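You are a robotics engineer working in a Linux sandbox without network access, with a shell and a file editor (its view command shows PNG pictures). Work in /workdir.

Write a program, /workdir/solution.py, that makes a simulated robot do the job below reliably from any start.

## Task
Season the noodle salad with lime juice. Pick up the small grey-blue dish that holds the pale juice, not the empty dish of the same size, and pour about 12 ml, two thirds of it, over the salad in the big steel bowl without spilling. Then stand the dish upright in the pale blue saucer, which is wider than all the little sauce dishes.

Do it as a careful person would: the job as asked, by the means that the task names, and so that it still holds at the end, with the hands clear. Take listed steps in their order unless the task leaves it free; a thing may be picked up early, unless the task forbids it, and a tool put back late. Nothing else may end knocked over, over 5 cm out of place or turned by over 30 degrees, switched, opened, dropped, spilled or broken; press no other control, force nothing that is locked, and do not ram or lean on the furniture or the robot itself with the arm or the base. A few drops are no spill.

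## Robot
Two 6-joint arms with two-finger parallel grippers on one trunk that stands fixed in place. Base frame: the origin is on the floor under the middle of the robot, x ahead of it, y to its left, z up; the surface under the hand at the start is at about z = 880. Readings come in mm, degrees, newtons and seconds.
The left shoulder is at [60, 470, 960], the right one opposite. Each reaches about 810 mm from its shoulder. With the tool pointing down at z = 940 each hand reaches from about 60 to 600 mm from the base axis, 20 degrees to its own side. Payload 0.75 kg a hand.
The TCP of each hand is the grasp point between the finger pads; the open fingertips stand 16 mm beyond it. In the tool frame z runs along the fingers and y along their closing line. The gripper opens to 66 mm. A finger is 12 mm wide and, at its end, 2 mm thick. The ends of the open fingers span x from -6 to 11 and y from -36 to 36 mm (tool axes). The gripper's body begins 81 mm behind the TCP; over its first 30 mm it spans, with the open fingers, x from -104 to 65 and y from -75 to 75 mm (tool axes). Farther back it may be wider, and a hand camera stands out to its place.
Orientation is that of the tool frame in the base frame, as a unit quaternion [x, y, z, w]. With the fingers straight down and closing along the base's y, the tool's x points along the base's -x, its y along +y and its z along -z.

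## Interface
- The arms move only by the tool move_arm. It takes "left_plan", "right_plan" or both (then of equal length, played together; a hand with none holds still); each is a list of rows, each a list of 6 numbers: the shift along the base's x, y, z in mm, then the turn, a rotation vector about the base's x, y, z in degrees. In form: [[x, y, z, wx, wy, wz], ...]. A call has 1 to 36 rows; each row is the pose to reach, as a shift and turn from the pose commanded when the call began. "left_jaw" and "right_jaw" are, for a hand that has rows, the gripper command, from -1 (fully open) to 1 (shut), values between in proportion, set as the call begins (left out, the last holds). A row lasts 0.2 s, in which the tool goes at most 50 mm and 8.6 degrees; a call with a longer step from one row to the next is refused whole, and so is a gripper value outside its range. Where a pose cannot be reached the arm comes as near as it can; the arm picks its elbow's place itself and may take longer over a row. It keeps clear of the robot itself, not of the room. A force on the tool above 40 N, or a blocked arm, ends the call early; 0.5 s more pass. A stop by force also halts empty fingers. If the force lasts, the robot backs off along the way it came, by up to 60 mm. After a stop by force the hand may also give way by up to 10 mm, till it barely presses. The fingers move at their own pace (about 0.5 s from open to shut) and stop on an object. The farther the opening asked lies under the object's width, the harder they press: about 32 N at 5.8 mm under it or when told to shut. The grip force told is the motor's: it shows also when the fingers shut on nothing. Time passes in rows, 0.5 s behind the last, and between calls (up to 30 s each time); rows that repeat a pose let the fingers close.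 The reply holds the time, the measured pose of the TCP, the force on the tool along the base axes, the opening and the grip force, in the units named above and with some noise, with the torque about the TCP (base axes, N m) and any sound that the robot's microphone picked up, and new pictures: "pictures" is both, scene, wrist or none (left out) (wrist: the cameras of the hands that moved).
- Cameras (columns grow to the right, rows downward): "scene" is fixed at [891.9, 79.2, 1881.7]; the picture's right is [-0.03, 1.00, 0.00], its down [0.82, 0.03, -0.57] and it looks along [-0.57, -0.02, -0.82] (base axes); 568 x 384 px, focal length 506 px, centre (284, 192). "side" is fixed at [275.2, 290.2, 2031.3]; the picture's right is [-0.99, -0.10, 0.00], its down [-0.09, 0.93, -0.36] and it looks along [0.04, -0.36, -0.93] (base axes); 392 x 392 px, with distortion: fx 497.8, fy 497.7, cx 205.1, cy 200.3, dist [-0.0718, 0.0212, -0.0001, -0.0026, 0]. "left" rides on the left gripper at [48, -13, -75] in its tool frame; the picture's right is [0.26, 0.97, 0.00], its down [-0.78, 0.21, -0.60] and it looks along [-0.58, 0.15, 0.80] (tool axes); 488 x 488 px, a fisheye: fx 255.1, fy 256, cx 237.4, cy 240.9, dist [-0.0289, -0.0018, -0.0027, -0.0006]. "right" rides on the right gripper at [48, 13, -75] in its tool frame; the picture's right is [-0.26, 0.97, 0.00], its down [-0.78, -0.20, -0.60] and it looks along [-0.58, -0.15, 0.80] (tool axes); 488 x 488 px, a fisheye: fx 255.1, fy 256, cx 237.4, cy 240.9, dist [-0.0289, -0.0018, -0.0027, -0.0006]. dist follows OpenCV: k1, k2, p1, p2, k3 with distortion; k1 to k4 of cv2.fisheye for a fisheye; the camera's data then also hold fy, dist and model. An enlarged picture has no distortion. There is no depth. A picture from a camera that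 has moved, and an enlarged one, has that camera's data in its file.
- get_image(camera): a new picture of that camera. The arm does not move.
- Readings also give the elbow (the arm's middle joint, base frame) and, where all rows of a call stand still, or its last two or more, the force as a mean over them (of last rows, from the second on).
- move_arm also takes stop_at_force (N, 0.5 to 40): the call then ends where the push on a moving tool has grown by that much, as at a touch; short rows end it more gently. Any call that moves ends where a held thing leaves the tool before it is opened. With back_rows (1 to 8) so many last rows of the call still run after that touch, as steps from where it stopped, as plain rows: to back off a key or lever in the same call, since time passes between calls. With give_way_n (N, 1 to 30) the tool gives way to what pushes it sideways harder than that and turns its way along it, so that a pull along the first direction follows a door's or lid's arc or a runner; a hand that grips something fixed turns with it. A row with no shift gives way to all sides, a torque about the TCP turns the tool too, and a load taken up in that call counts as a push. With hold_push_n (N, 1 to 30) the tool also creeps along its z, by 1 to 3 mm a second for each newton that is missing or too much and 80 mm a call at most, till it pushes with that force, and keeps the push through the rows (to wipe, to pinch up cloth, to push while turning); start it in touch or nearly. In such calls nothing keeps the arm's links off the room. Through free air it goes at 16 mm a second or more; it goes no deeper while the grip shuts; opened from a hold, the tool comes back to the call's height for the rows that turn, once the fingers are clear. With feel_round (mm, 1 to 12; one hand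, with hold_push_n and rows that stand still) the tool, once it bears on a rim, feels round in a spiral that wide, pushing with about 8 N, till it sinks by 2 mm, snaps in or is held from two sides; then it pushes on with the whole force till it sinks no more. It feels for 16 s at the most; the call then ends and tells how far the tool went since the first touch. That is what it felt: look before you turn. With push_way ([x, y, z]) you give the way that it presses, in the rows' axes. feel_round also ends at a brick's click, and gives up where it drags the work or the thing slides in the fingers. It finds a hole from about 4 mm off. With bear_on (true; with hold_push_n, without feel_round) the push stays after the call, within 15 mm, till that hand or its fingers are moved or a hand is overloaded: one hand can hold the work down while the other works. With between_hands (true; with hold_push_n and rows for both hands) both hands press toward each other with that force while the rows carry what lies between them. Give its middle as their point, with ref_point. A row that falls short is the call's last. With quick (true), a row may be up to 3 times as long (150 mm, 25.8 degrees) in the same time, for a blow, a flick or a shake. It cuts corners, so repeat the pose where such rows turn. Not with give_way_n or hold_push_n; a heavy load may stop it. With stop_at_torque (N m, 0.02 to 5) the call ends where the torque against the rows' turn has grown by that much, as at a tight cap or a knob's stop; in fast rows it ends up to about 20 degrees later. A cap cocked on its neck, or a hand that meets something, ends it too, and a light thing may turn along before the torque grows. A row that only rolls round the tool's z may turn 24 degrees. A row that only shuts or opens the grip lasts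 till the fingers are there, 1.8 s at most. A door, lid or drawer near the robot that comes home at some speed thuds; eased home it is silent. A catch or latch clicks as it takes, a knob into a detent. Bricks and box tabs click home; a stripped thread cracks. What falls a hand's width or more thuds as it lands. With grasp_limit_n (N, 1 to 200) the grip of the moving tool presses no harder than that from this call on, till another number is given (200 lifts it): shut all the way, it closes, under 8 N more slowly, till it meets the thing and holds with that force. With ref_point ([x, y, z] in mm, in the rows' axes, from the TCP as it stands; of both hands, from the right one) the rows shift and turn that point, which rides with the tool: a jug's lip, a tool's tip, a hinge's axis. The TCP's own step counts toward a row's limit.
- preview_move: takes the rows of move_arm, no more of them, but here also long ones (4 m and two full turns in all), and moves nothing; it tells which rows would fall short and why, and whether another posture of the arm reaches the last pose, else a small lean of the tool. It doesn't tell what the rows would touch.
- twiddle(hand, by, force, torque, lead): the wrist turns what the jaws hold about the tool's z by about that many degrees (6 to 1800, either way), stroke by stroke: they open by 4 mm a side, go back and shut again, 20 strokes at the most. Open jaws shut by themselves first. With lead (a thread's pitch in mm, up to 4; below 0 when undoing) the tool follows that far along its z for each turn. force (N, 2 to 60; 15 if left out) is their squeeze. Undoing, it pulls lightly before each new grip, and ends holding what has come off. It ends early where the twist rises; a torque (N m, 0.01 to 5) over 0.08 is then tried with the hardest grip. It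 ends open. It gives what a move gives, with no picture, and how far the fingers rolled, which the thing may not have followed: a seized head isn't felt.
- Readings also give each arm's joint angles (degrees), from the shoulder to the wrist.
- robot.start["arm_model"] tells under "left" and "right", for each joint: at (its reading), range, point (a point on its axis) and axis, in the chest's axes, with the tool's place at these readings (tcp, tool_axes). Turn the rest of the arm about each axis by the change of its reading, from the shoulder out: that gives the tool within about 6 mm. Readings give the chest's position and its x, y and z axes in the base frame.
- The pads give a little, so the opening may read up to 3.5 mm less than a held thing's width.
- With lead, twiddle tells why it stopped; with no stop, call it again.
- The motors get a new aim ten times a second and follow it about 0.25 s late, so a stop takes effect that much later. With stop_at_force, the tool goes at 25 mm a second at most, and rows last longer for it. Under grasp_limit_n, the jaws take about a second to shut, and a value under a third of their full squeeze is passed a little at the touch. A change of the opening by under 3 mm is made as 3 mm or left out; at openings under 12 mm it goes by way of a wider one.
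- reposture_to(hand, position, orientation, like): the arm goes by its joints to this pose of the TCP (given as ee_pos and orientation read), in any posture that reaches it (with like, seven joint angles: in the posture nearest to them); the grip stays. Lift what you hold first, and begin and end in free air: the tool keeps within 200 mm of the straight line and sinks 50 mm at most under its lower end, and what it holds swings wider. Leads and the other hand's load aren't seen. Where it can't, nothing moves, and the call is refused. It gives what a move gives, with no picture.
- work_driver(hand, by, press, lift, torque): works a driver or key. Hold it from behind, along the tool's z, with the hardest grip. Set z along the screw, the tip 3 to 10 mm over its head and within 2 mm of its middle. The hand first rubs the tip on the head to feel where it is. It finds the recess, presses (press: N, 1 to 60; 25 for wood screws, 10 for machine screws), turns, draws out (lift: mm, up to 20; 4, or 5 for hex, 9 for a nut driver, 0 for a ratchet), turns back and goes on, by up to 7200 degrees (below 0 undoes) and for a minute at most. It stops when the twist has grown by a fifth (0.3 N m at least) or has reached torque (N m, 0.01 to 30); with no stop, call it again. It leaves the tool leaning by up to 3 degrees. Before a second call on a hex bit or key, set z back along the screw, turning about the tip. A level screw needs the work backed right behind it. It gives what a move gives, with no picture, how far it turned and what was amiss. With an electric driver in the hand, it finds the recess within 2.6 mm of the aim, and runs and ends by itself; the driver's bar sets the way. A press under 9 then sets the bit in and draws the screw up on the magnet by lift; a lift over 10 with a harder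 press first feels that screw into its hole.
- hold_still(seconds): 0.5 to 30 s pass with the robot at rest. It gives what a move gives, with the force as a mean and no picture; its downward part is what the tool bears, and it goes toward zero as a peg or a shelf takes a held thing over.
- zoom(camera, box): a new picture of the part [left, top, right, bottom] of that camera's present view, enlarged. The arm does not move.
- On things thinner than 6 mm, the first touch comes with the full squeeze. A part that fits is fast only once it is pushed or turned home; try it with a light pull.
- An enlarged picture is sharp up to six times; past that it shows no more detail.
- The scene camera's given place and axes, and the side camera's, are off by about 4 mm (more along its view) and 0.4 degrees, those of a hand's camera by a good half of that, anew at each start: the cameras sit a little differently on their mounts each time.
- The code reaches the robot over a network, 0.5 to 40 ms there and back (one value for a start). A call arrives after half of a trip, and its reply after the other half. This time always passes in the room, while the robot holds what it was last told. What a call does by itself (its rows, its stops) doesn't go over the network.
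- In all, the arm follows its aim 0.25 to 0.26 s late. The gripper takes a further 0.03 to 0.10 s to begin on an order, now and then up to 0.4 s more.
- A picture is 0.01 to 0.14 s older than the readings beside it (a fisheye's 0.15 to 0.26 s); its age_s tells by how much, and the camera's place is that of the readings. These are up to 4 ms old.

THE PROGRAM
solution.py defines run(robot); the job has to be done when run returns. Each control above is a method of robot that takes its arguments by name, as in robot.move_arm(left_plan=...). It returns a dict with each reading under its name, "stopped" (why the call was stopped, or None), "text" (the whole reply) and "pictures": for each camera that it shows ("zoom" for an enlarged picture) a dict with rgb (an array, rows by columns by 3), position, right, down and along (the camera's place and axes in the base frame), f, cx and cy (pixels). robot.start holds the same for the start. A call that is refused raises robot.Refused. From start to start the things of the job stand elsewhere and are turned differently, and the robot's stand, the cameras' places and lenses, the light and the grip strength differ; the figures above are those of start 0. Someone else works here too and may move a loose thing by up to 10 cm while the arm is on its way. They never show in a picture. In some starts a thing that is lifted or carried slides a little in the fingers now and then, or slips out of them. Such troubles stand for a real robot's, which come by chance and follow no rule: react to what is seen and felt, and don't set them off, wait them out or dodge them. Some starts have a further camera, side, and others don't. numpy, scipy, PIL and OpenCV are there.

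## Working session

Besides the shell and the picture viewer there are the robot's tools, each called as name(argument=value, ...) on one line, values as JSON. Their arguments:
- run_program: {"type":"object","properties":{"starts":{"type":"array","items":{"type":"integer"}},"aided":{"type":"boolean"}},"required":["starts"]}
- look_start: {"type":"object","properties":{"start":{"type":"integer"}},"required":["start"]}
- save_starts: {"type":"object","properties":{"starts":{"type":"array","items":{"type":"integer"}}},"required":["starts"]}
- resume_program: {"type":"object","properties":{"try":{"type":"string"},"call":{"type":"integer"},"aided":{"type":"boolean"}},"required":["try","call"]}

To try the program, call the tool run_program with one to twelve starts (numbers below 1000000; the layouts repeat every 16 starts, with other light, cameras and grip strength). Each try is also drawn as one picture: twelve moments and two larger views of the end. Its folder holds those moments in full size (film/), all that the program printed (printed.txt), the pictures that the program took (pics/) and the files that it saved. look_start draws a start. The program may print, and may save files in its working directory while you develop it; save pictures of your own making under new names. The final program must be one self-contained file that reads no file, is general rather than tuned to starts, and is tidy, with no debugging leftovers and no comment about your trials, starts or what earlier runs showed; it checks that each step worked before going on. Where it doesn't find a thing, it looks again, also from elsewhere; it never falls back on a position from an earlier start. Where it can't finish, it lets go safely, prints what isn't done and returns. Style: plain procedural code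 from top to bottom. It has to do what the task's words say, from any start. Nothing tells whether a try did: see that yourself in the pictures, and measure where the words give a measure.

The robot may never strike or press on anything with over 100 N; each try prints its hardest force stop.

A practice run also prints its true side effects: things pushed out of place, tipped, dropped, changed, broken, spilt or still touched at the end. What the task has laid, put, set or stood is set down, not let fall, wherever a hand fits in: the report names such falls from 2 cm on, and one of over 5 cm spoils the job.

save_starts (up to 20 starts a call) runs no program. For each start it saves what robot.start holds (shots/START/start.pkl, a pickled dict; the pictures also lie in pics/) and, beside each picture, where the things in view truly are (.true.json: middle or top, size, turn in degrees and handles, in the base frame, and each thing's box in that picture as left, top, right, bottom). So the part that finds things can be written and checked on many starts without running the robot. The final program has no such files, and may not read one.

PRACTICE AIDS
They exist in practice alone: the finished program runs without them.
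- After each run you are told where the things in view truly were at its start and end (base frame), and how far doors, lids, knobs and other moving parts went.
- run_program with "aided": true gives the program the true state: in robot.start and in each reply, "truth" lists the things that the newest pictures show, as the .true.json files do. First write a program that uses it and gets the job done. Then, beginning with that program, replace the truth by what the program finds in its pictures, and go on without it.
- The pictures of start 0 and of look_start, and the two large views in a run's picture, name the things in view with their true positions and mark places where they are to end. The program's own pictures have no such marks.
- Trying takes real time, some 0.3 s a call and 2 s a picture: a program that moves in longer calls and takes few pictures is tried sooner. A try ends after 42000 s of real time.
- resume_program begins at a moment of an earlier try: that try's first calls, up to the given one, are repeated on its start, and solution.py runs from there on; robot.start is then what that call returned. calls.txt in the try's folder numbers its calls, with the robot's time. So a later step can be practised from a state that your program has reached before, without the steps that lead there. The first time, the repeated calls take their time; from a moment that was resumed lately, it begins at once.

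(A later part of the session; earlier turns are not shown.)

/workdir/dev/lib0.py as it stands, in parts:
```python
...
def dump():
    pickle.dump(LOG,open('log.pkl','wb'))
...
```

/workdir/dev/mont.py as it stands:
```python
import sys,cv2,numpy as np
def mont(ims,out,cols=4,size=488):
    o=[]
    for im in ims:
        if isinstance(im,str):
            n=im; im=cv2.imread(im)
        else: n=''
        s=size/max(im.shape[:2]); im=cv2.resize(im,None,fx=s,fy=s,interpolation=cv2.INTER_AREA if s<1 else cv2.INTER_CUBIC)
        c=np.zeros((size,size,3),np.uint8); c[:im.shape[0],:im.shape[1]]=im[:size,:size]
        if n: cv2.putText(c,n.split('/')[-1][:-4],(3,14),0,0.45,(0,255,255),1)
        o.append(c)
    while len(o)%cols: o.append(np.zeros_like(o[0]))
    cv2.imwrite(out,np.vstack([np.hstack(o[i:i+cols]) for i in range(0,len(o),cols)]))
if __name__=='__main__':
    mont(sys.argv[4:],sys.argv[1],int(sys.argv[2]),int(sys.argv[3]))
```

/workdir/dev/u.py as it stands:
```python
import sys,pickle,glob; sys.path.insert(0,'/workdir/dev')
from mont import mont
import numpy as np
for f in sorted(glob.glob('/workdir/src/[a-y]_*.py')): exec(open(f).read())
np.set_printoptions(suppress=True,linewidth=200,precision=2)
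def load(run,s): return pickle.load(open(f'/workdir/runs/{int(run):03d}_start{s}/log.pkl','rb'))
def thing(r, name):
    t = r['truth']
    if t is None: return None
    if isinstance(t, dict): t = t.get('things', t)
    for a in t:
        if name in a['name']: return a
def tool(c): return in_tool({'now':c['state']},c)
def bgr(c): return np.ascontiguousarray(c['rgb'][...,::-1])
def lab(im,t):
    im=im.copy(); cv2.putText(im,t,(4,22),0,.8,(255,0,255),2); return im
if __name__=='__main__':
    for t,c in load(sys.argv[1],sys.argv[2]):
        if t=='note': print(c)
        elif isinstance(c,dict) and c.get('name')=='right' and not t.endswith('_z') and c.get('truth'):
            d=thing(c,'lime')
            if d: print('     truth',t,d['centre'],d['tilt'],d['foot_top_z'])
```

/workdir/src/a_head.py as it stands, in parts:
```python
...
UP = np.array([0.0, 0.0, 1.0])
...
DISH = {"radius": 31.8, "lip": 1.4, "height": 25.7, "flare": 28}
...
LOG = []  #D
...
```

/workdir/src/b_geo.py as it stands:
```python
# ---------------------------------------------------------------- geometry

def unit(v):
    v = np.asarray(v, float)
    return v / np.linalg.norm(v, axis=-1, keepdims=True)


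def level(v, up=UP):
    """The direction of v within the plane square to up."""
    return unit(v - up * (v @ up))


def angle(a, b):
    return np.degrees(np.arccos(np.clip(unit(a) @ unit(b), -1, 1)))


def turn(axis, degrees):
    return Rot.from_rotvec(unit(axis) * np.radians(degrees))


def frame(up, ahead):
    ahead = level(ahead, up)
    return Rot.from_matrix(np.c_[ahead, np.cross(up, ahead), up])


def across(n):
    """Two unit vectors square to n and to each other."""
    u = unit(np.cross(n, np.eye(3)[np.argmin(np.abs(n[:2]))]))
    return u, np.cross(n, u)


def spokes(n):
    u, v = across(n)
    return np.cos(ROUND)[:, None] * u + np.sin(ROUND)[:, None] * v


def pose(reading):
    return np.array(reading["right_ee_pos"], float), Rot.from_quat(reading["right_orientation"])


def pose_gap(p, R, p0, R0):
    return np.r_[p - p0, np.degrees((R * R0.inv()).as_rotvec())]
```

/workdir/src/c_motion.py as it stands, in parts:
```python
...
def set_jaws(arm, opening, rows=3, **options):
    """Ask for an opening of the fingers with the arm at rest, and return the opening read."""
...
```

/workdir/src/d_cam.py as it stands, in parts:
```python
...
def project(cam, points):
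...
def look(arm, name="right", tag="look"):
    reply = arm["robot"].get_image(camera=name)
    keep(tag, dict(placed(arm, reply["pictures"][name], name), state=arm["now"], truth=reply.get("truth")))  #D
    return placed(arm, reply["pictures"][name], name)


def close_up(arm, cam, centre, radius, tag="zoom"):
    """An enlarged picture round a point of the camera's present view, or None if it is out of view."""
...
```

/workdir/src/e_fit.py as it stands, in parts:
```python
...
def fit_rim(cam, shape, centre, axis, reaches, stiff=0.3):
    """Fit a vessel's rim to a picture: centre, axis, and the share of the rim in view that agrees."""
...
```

View /workdir/dev/m.png

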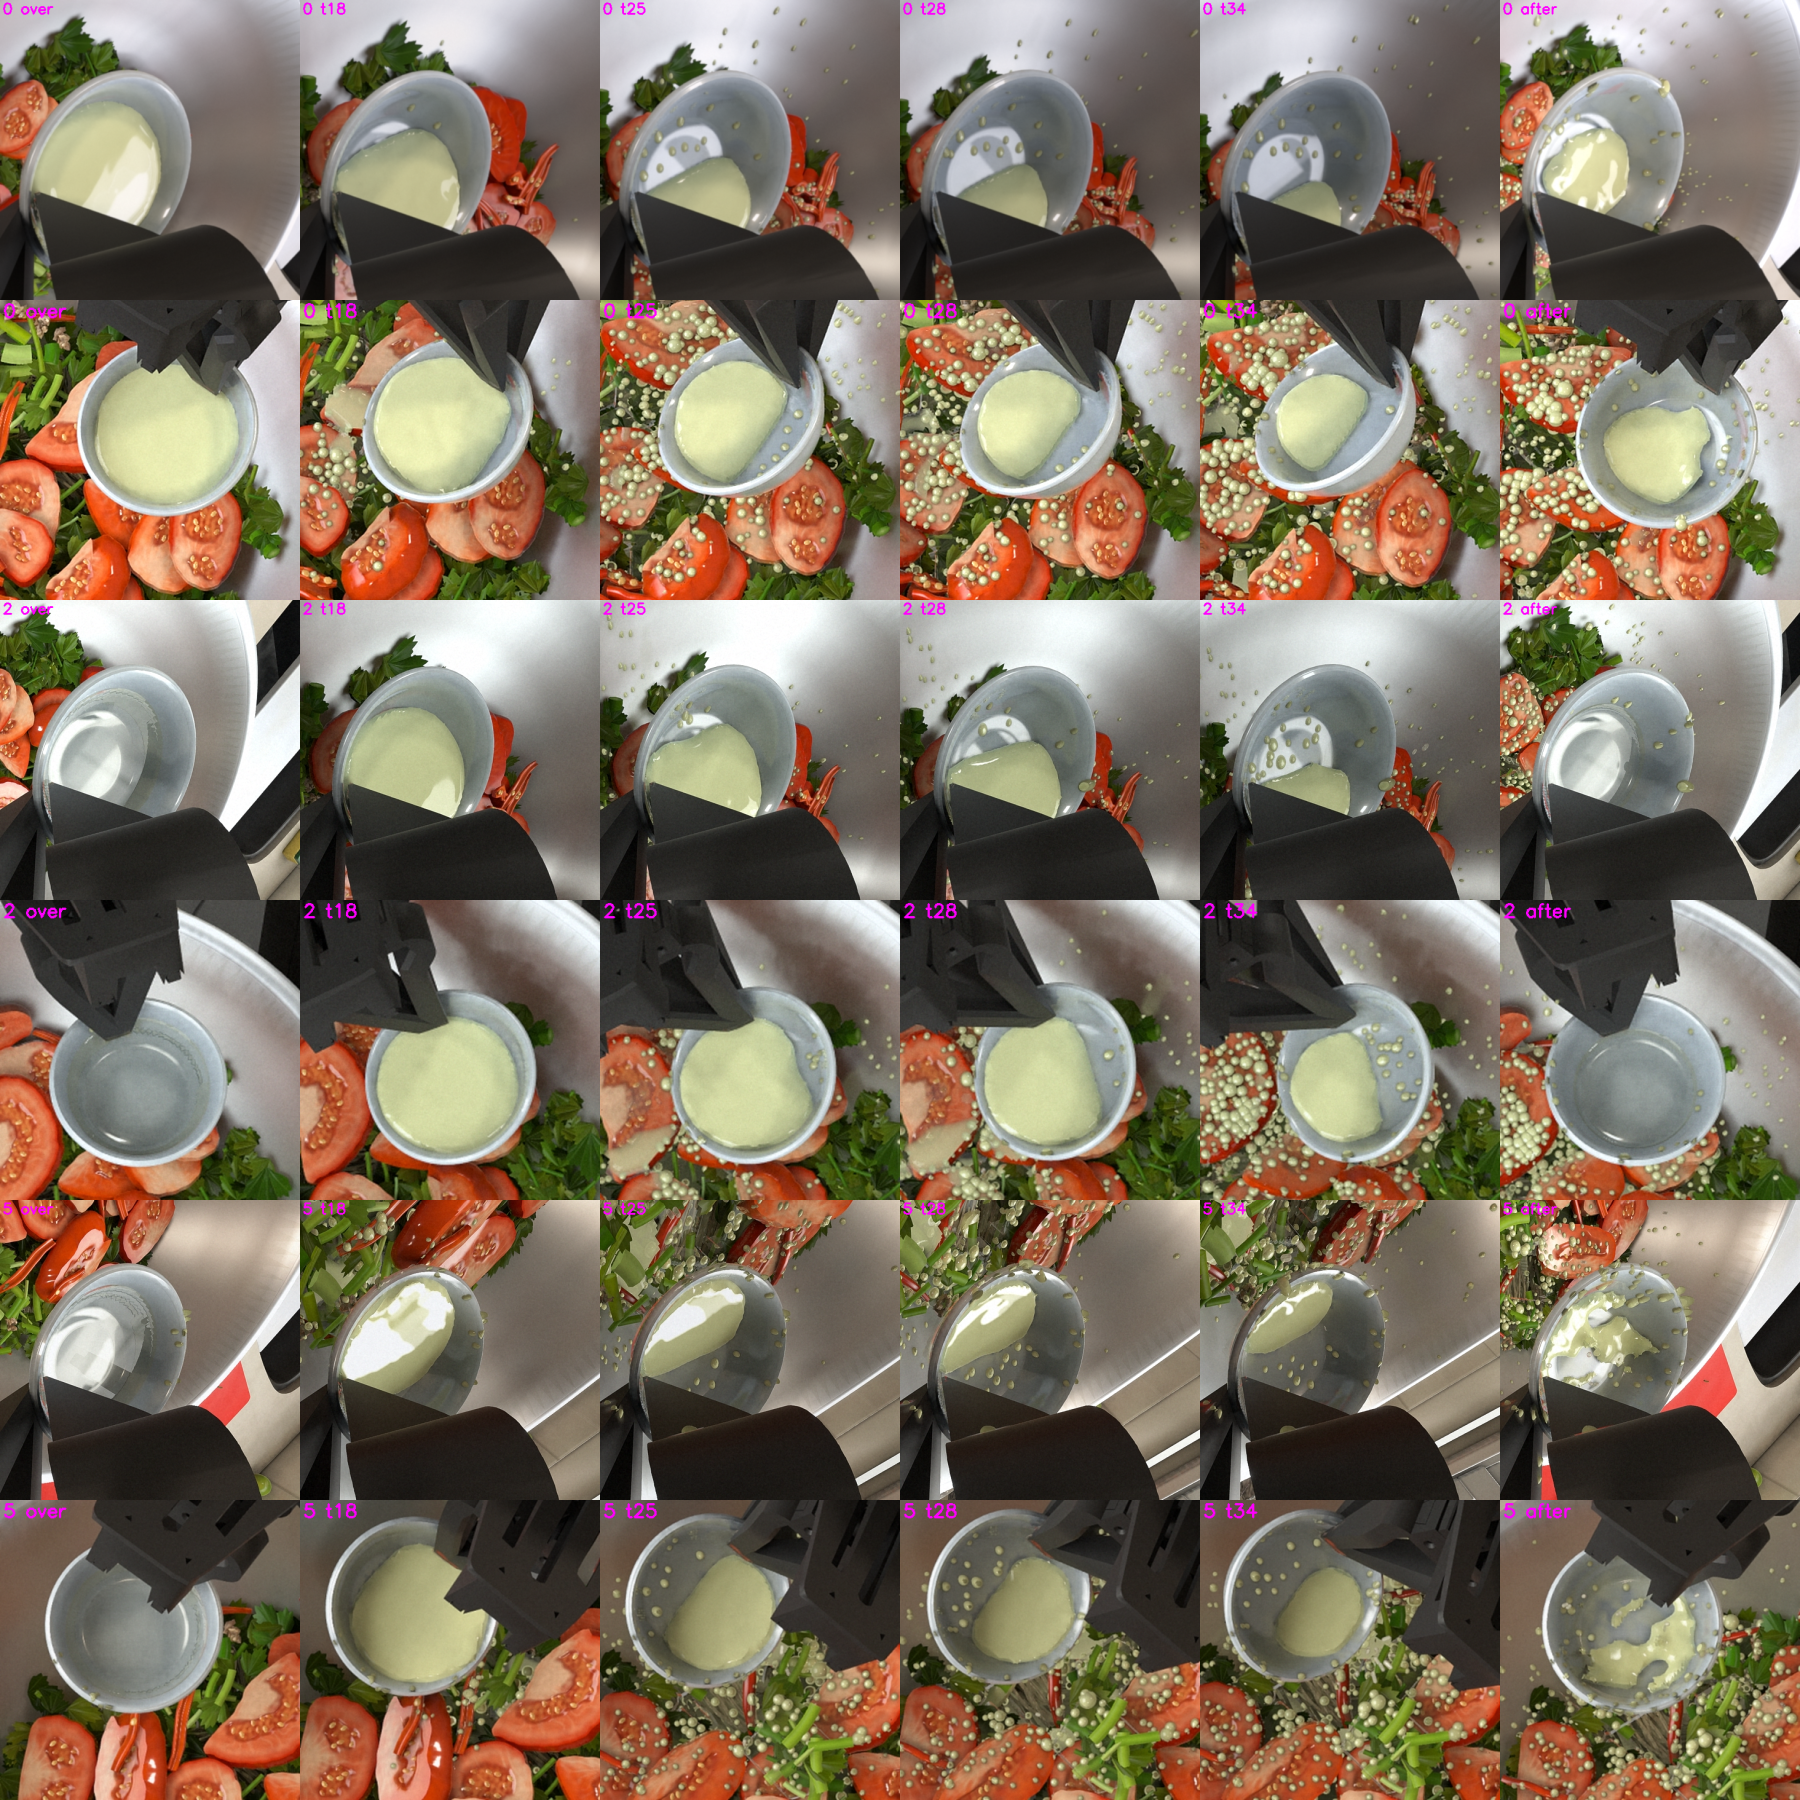

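View /workdir/dev/p.png

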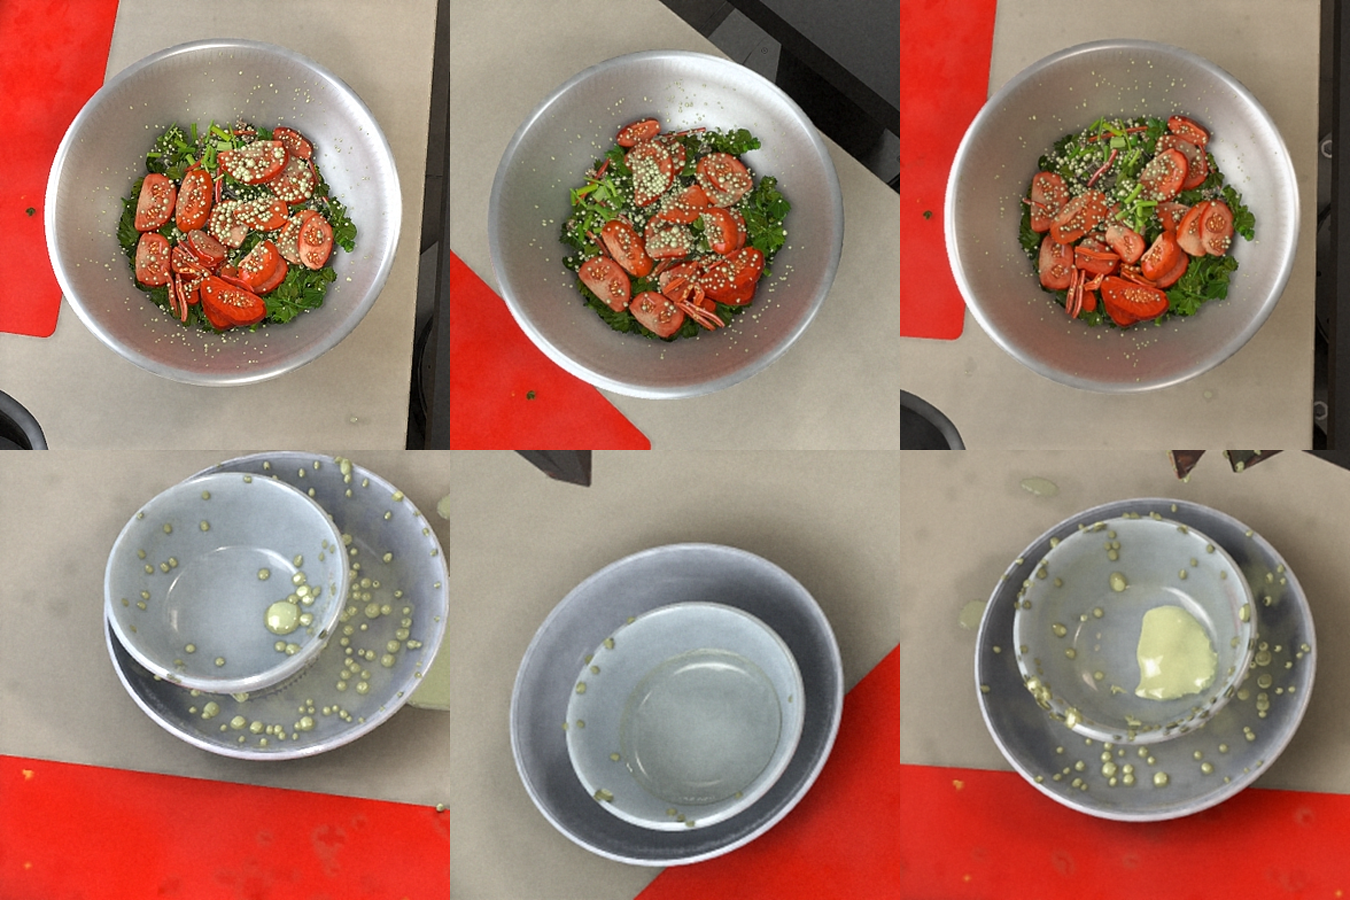

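```bash
cd /workdir/dev; cat > w3.py <<'E'
from u import *
o=[]
for s in (5,2):
    L=dict(load(8,s))
    for t in ('saucer','saucer2','pre','down14','down11','down9','down7','free'):
        o.append(lab(bgr(L[t+'_z']),f'{s} {t}'))
mont(o,'m.png',4,400)
E
python3 w3.py; tail -20 ../runs/008_start5/calls.txt | cut -c1-200
```

```text
87 105.2 s move_arm
88 105.2 s get_image
89 105.3 s zoom
90 107.2 s move_arm
91 107.2 s get_image
92 107.2 s zoom
93 108.7 s move_arm
94 108.7 s get_image
95 108.7 s zoom
96 110.2 s move_arm
97 110.2 s get_image
98 110.2 s zoom
99 112.2 s move_arm
100 115.1 s move_arm
101 115.1 s get_image
102 115.1 s zoom
103 117.2 s move_arm
104 117.2 s zoom
105 117.2 s zoom
106 117.2 s zoom
```

View /workdir/dev/m.png

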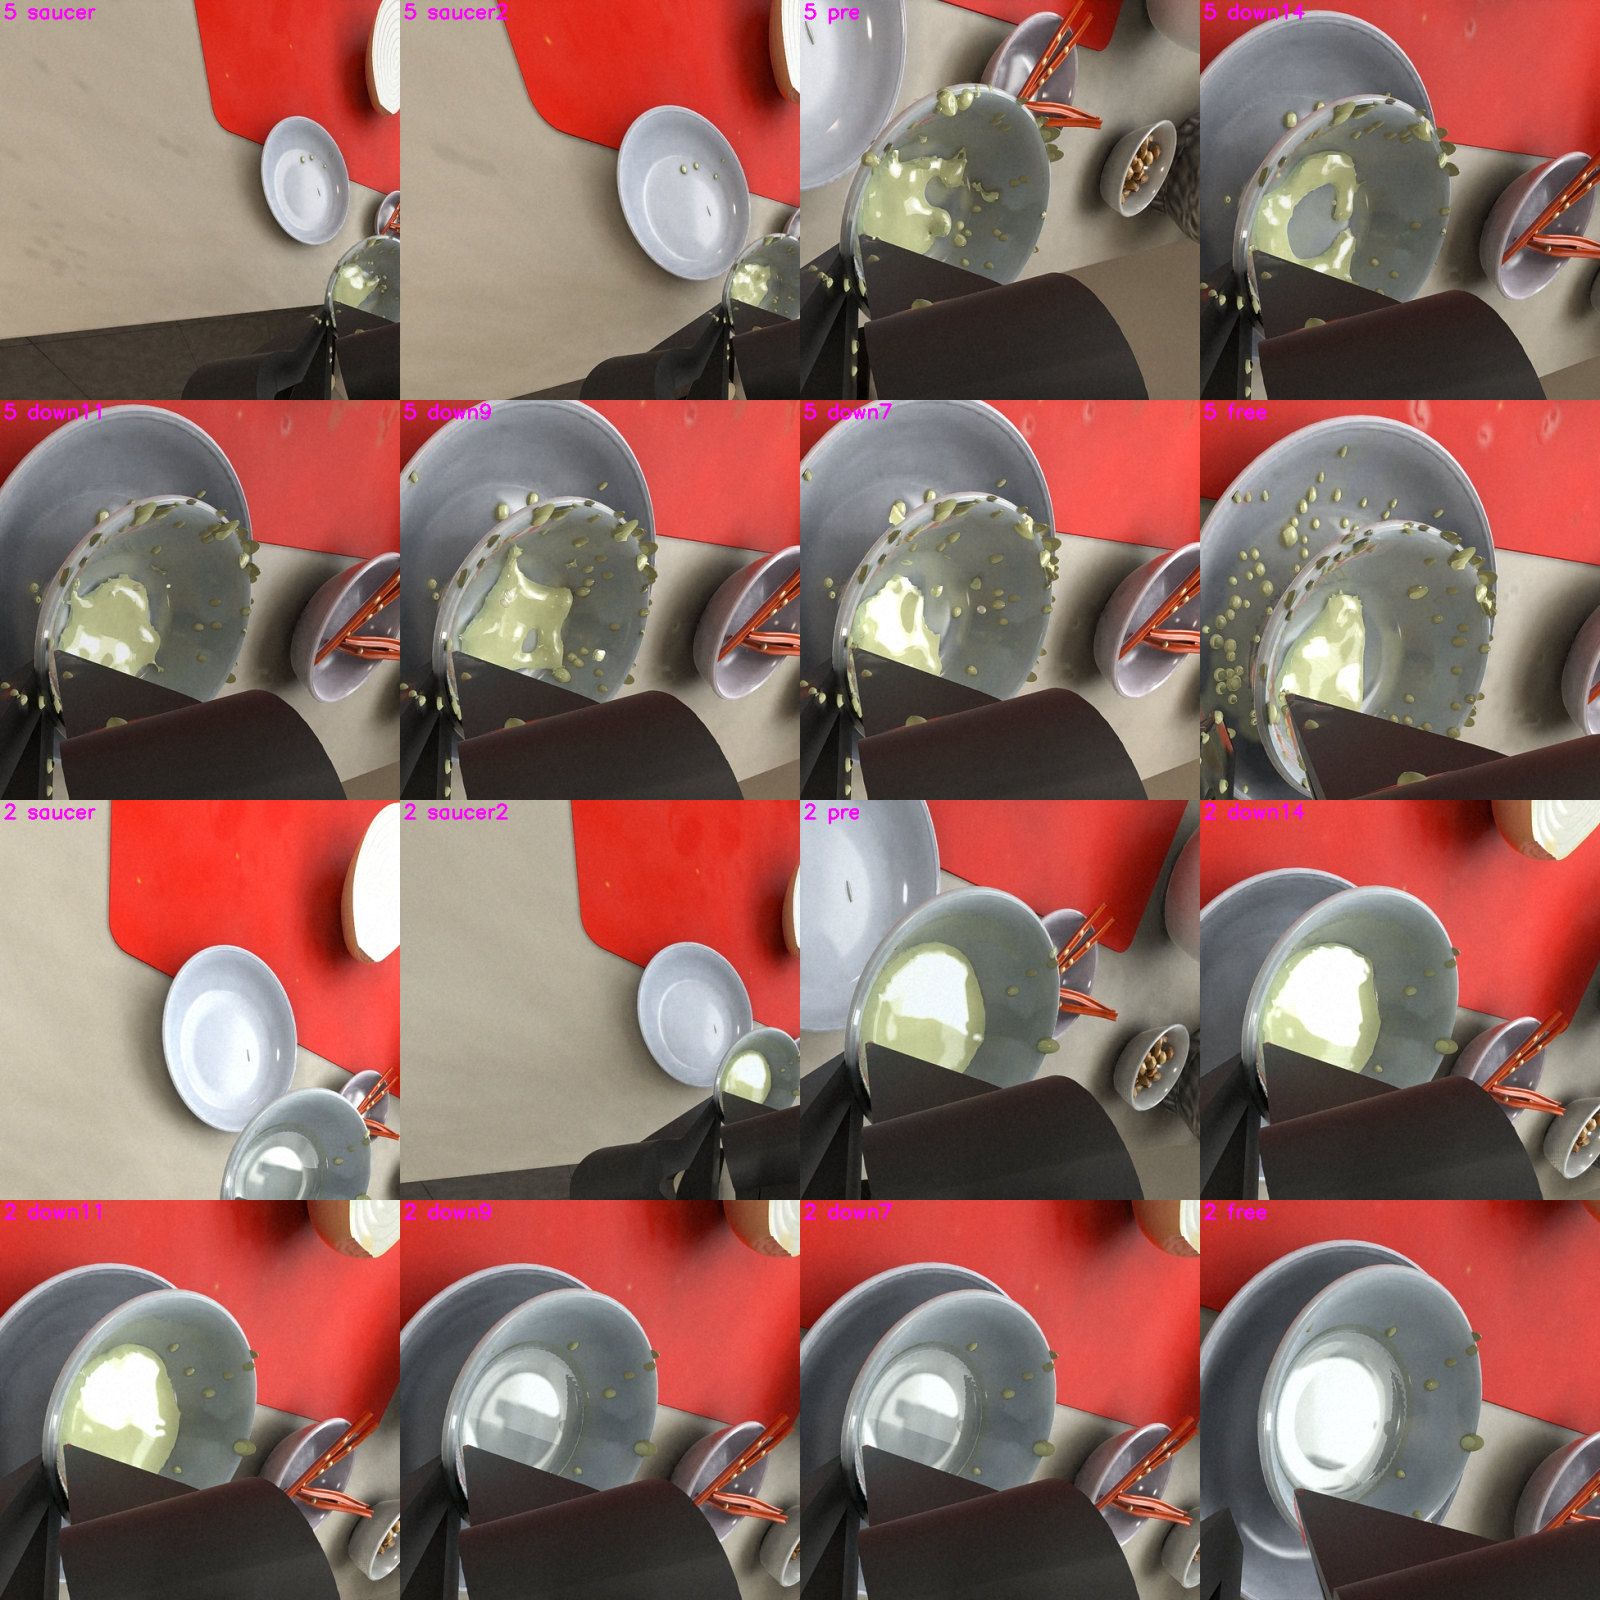

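```bash
cd /workdir; sed -n 55,72p runs/008_start5/calls.txt | cut -c1-100
cd src; cat > z_x2.py <<'E'
def run(robot):
    s0 = pickle.load(open('/workdir/shots/5/start.pkl','rb')) if False else None
    r = robot.start; arm = {'robot': robot, 'now': r, 'camera_shift': np.zeros(3), 'aim': pose(r)}
    Ct = np.array([2.4, 27, 15.])
    def see(tag):
        c = look(arm, tag=tag); p, R = pose(arm['now']); close_up(arm, c, p + R.apply(Ct), 42, tag + '_z')
    for i in range(4):
        see('a%d' % i); arm['now'] = robot.hold_still(seconds=2); print(arm['now']['right_grip_force'], arm['now']['right_grip_width'])
    set_jaws(arm, 0, 3, grasp_limit_n=10)
    for i in range(4):
        see('b%d' % i); arm['now'] = robot.hold_still(seconds=2); print(arm['now']['right_grip_force'], arm['now']['right_grip_width'])
    robot.move_arm(right_plan=[[0, 0, 4 * k, 0, 0, 0] for k in range(1, 9)]); arm['now'] = robot.hold_still(seconds=0.5); see('c0')
    robot.move_arm(right_plan=[[0, -6 * k, 0, 0, 0, 0] for k in range(1, 9)]); arm['now'] = robot.hold_still(seconds=0.5); see('c1')
    arm['now'] = robot.hold_still(seconds=2); see('c2')
    arm['now'] = robot.hold_still(seconds=2); see('c3')
    pickle.dump(LOG, open('log.pkl', 'wb'))
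E
cat a_head.py b_geo.py c_motion.py d_cam.py e_fit.py z_x2.py > ../solution.py
```

```text
55 63.4 s zoom
56 68.2 s move_arm
57 68.2 s get_image
58 68.2 s zoom
59 68.2 s zoom
60 72.7 s move_arm
61 72.7 s get_image
62 72.7 s zoom
63 72.7 s zoom
64 80.5 s move_arm
65 80.5 s get_image
66 80.5 s zoom
67 80.5 s zoom
68 82.8 s move_arm
69 82.8 s get_image
70 82.8 s zoom
71 82.8 s zoom
72 88.4 s move_arm
```

resume_program(try="008_start5", call=68)

```text
start 5: the program ran to its end; ended at 115 s after 39 calls; force stops 0; side effects: chilli strip was pushed out of place; chilli strip was pushed out of place; chilli strip was pushed out of place; herbs was pushed out of place; tomato slice was pushed out of place; lime dish is still touched; picture: runs/009_start5/film.png
truly, at the start (base frame, mm): grey-blue dish of lime juice middle [335.0, -281.0, 893.0], turned -12.0 degrees; big steel salad bowl middle [360.0, 20.0, 929.0], turned -90.0 degrees; saucer top [555.0, -269.0, 884.0], turned -90.0 degrees; slice of tomato middle [307.0, -58.0, 926.0], turned -90.0 degrees; crumb of minced pork middle [372.0, -62.0, 914.0], turned -87.0 degrees; crumb of minced pork middle [361.0, -57.0, 911.0], turned -86.0 degrees; strip of chilli middle [369.0, -59.0, 909.0], turned -73.0 degrees; crumb of minced pork middle [352.0, -54.0, 910.0], turned -90.0 degrees; slice of tomato middle [313.0, -32.0, 914.0], turned -92.0 degrees; strip of chilli middle [285.0, -26.0, 918.0], turned -78.0 degrees; pinch of chopped herbs middle [328.0, -43.0, 903.0], turned -90.0 degrees; pinch of chopped herbs middle [366.0, -46.0, 903.0], turned -90.0 degrees; crumb of minced pork middle [382.0, -43.0, 911.0], turned -90.0 degrees; slice of tomato middle [335.0, -21.0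, 917.0], turned -91.0 degrees; pale blue saucer middle [555.0, -269.0, 891.0], turned -90.0 degrees; pinch of chopped herbs middle [304.0, -24.0, 903.0], turned -90.0 degrees
truly, at the end (base frame, mm): grey-blue dish of lime juice middle [386.0, -83.0, 1050.0], turned -42.0 degrees; big steel salad bowl middle [360.0, 20.0, 929.0], turned -90.0 degrees; saucer top [555.0, -269.0, 884.0], turned -90.0 degrees; crumb of minced pork middle [369.0, -58.0, 911.0], turned -107.0 degrees; slice of tomato middle [310.0, -56.0, 922.0], turned -84.0 degrees; strip of chilli middle [367.0, -54.0, 909.0], turned 90.0 degrees; crumb of minced pork middle [398.0, -51.0, 910.0], turned -49.0 degrees; crumb of minced pork middle [358.0, -48.0, 910.0], turned -109.0 degrees; crumb of minced pork middle [341.0, -53.0, 910.0], turned -52.0 degrees; pinch of chopped herbs middle [365.0, -46.0, 903.0], turned -92.0 degrees; slice of tomato middle [334.0, -17.0, 917.0], turned -94.0 degrees; pinch of chopped herbs middle [327.0, -43.0, 903.0], turned -91.0 degrees; pinch of chopped herbs middle [400.0, -35.0, 903.0], turned -94.0 degrees; slice of tomato middle [315.0, -29.0, 912.0], turned -96.0 degrees; pinch of chopped herbs middle [350.0, -21.0, 908.0], turned -98.0 degrees; strip of chilli middle [376.0, -21.0, 905.0], turned -109.0 degrees
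24.9 2.7
25.2 2.7
25.1 2.7
24.9 2.7
10.4 3.1
10.3 3.1
10.7 3.1
10.7 3.1
```

```bash
cd /workdir/dev; python3 - <<'E'
from u import *
L=load(9,5)
mont([lab(bgr(c),t) for t,c in L if t.endswith('_z')],'m.png',6,300)
E
```

```text
(no output)
```

View /workdir/dev/m.png

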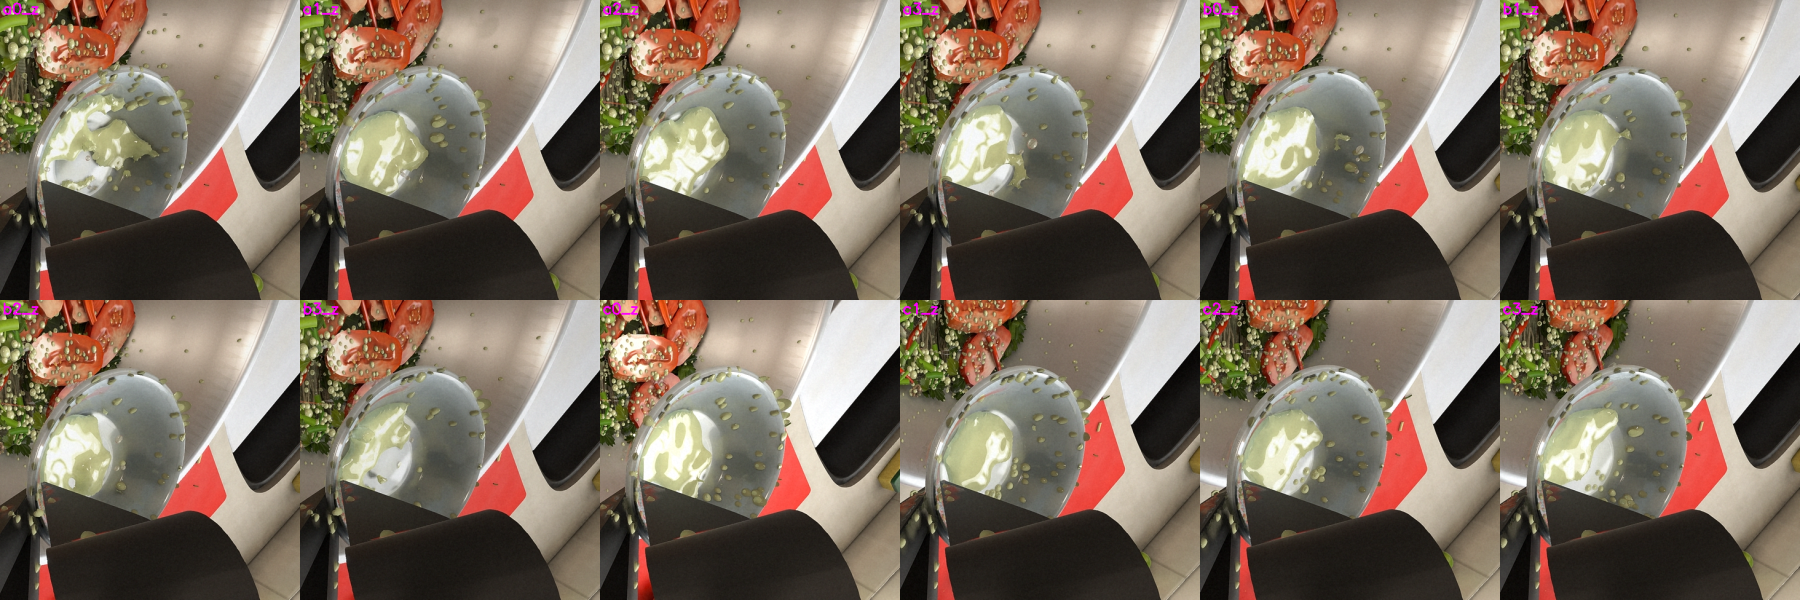

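```bash
cd /workdir/dev
cat > w4.py <<'E'
from u import *
def rect(c,C,n,d,S=600,half=36):
    u,v=across(n); g=np.linspace(-half,half,S); X=C-n*d+g[:,None,None]*u+g[None,:,None]*v
    uv=project(c,X.reshape(-1,3)).reshape(S,S,2).astype(np.float32); return cv2.remap(bgr(c),uv[...,0],uv[...,1],cv2.INTER_CUBIC)
def unwrap(c,C,n):
    d=np.arange(-1,24,.05); r=30.2-.455*d; a=np.linspace(0,2*np.pi,900); u,v=across(n); sp=np.cos(a)[:,None]*u+np.sin(a)[:,None]*v
    X=C-n*d[:,None,None]+r[:,None,None]*sp[None]
    uv=project(c,X.reshape(-1,3)).reshape(len(d),-1,2).astype(np.float32); im=cv2.remap(bgr(c),uv[...,0],uv[...,1],cv2.INTER_CUBIC)
    im=np.clip((im.astype(float)-im.mean())*2.2+128,0,255).astype(np.uint8)
    for k in range(0,24,2): cv2.line(im,(0,20+20*k),(15,20+20*k),(0,0,255),1); cv2.putText(im,str(k),(17,25+20*k),0,.45,(0,0,255))
    return im
if __name__=='__main__':
  L=dict(load(8,2)); o=[]
  for t,C,n in (('near_z',[403.1,-141.1,917.5],[.035,-.081,.996]),('shut_z',[2.8,27,16.5],[0,.44,-.9]),('free_z',[6,28,40],[0,.44,-.9]),('down7_z',[2.8,27,16.5],[0,.44,-.9]),('over_s',[356,73,1033],UP),('after_s',[357,71,1021],UP)):
    c=L[t]
    if t in('shut_z','free_z','down7_z'): c=tool(c)
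    C,n,q=fit_rim(c,DISH,np.array(C,float),unit(n),(6,3,1.5,.8) if t[-1]=='s' or t=='free_z' else (2,1.5,.8),stiff=3 if t!='near_z' else .3); print(t,C,n,q)
    o.append(lab(unwrap(c,C,n),'      '+t))
  cv2.imwrite('m.png',np.vstack([np.hstack(o[i:i+2]) for i in (0,2,4)]))
E
python3 w4.py
```

```text
near_z [ 403.13 -141.13  917.53] [ 0.04 -0.08  1.  ] 0.9595959595959596
shut_z [ 2.8  26.97 16.52] [ 0.01  0.44 -0.9 ] 0.85
free_z [ 9.   24.87 31.35] [ 0.    0.44 -0.9 ] 0.6379310344827587
down7_z [ 1.86 27.68 17.85] [-0.01  0.44 -0.9 ] 0.8028169014084507
over_s [ 370.42   80.55 1081.68] [ 0. -0.  1.] 0.10526315789473684
after_s [ 368.04   72.15 1027.28] [-0. -0.  1.] 0.6862745098039216
```

View /workdir/dev/m.png

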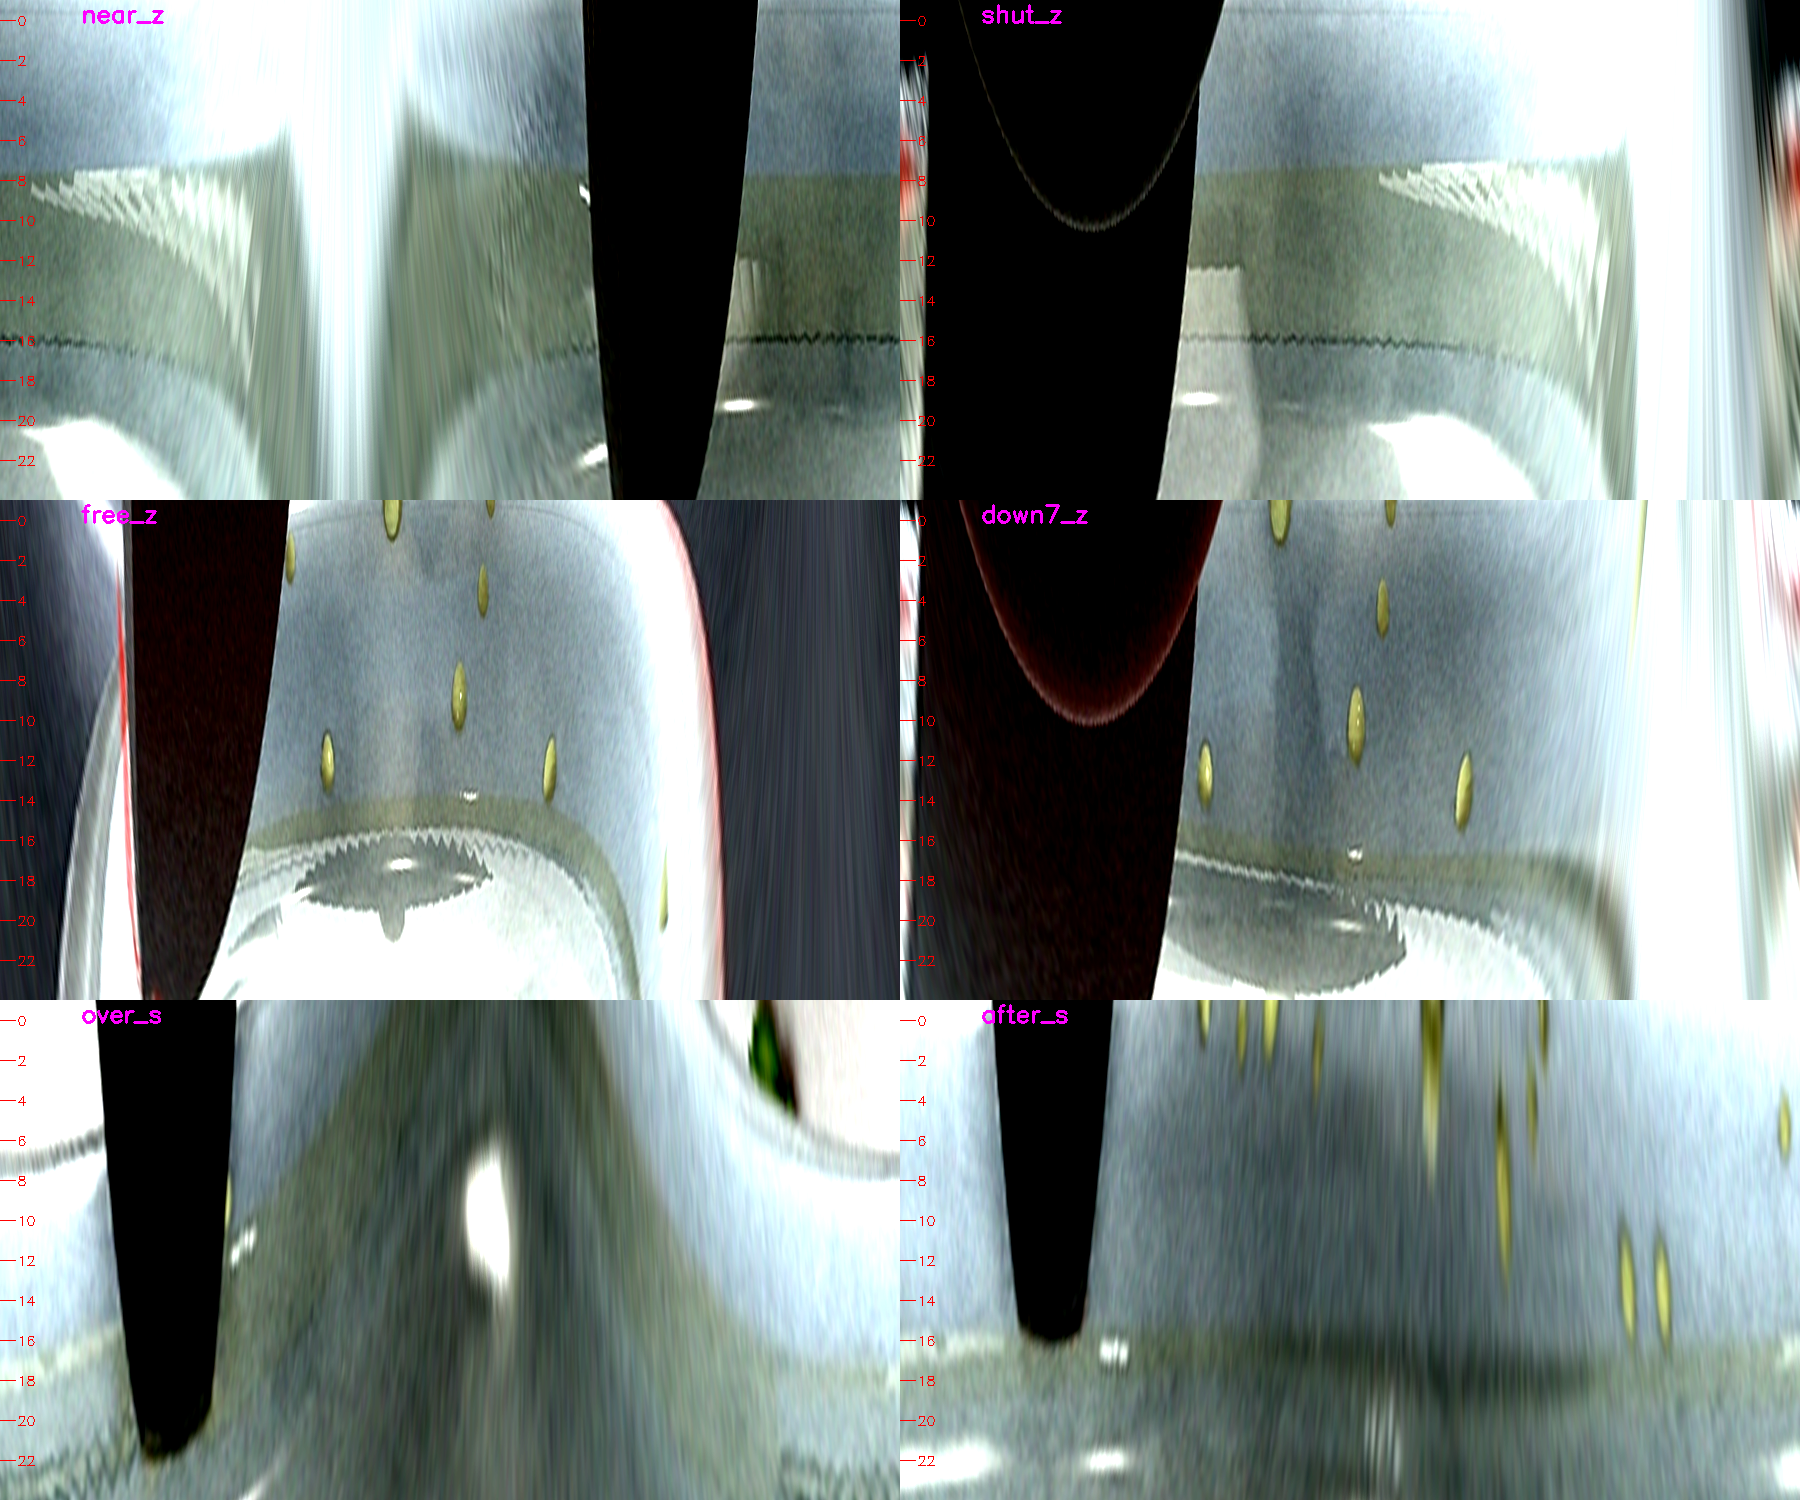

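```bash
cd /workdir/dev; python3 - <<'E'
from u import *
L=dict(load(8,0)); M=dict(load(8,2)); N=dict(load(8,5))
def en(c):
    im=bgr(c); return im
mont([en(L['t34_z']),en(L['end_s']),en(M['end_s']),en(N['t34_z']),en(N['t34_s']),en(M['t34_z'])],'m.png',3,640)
E
```

```text
(no output)
```

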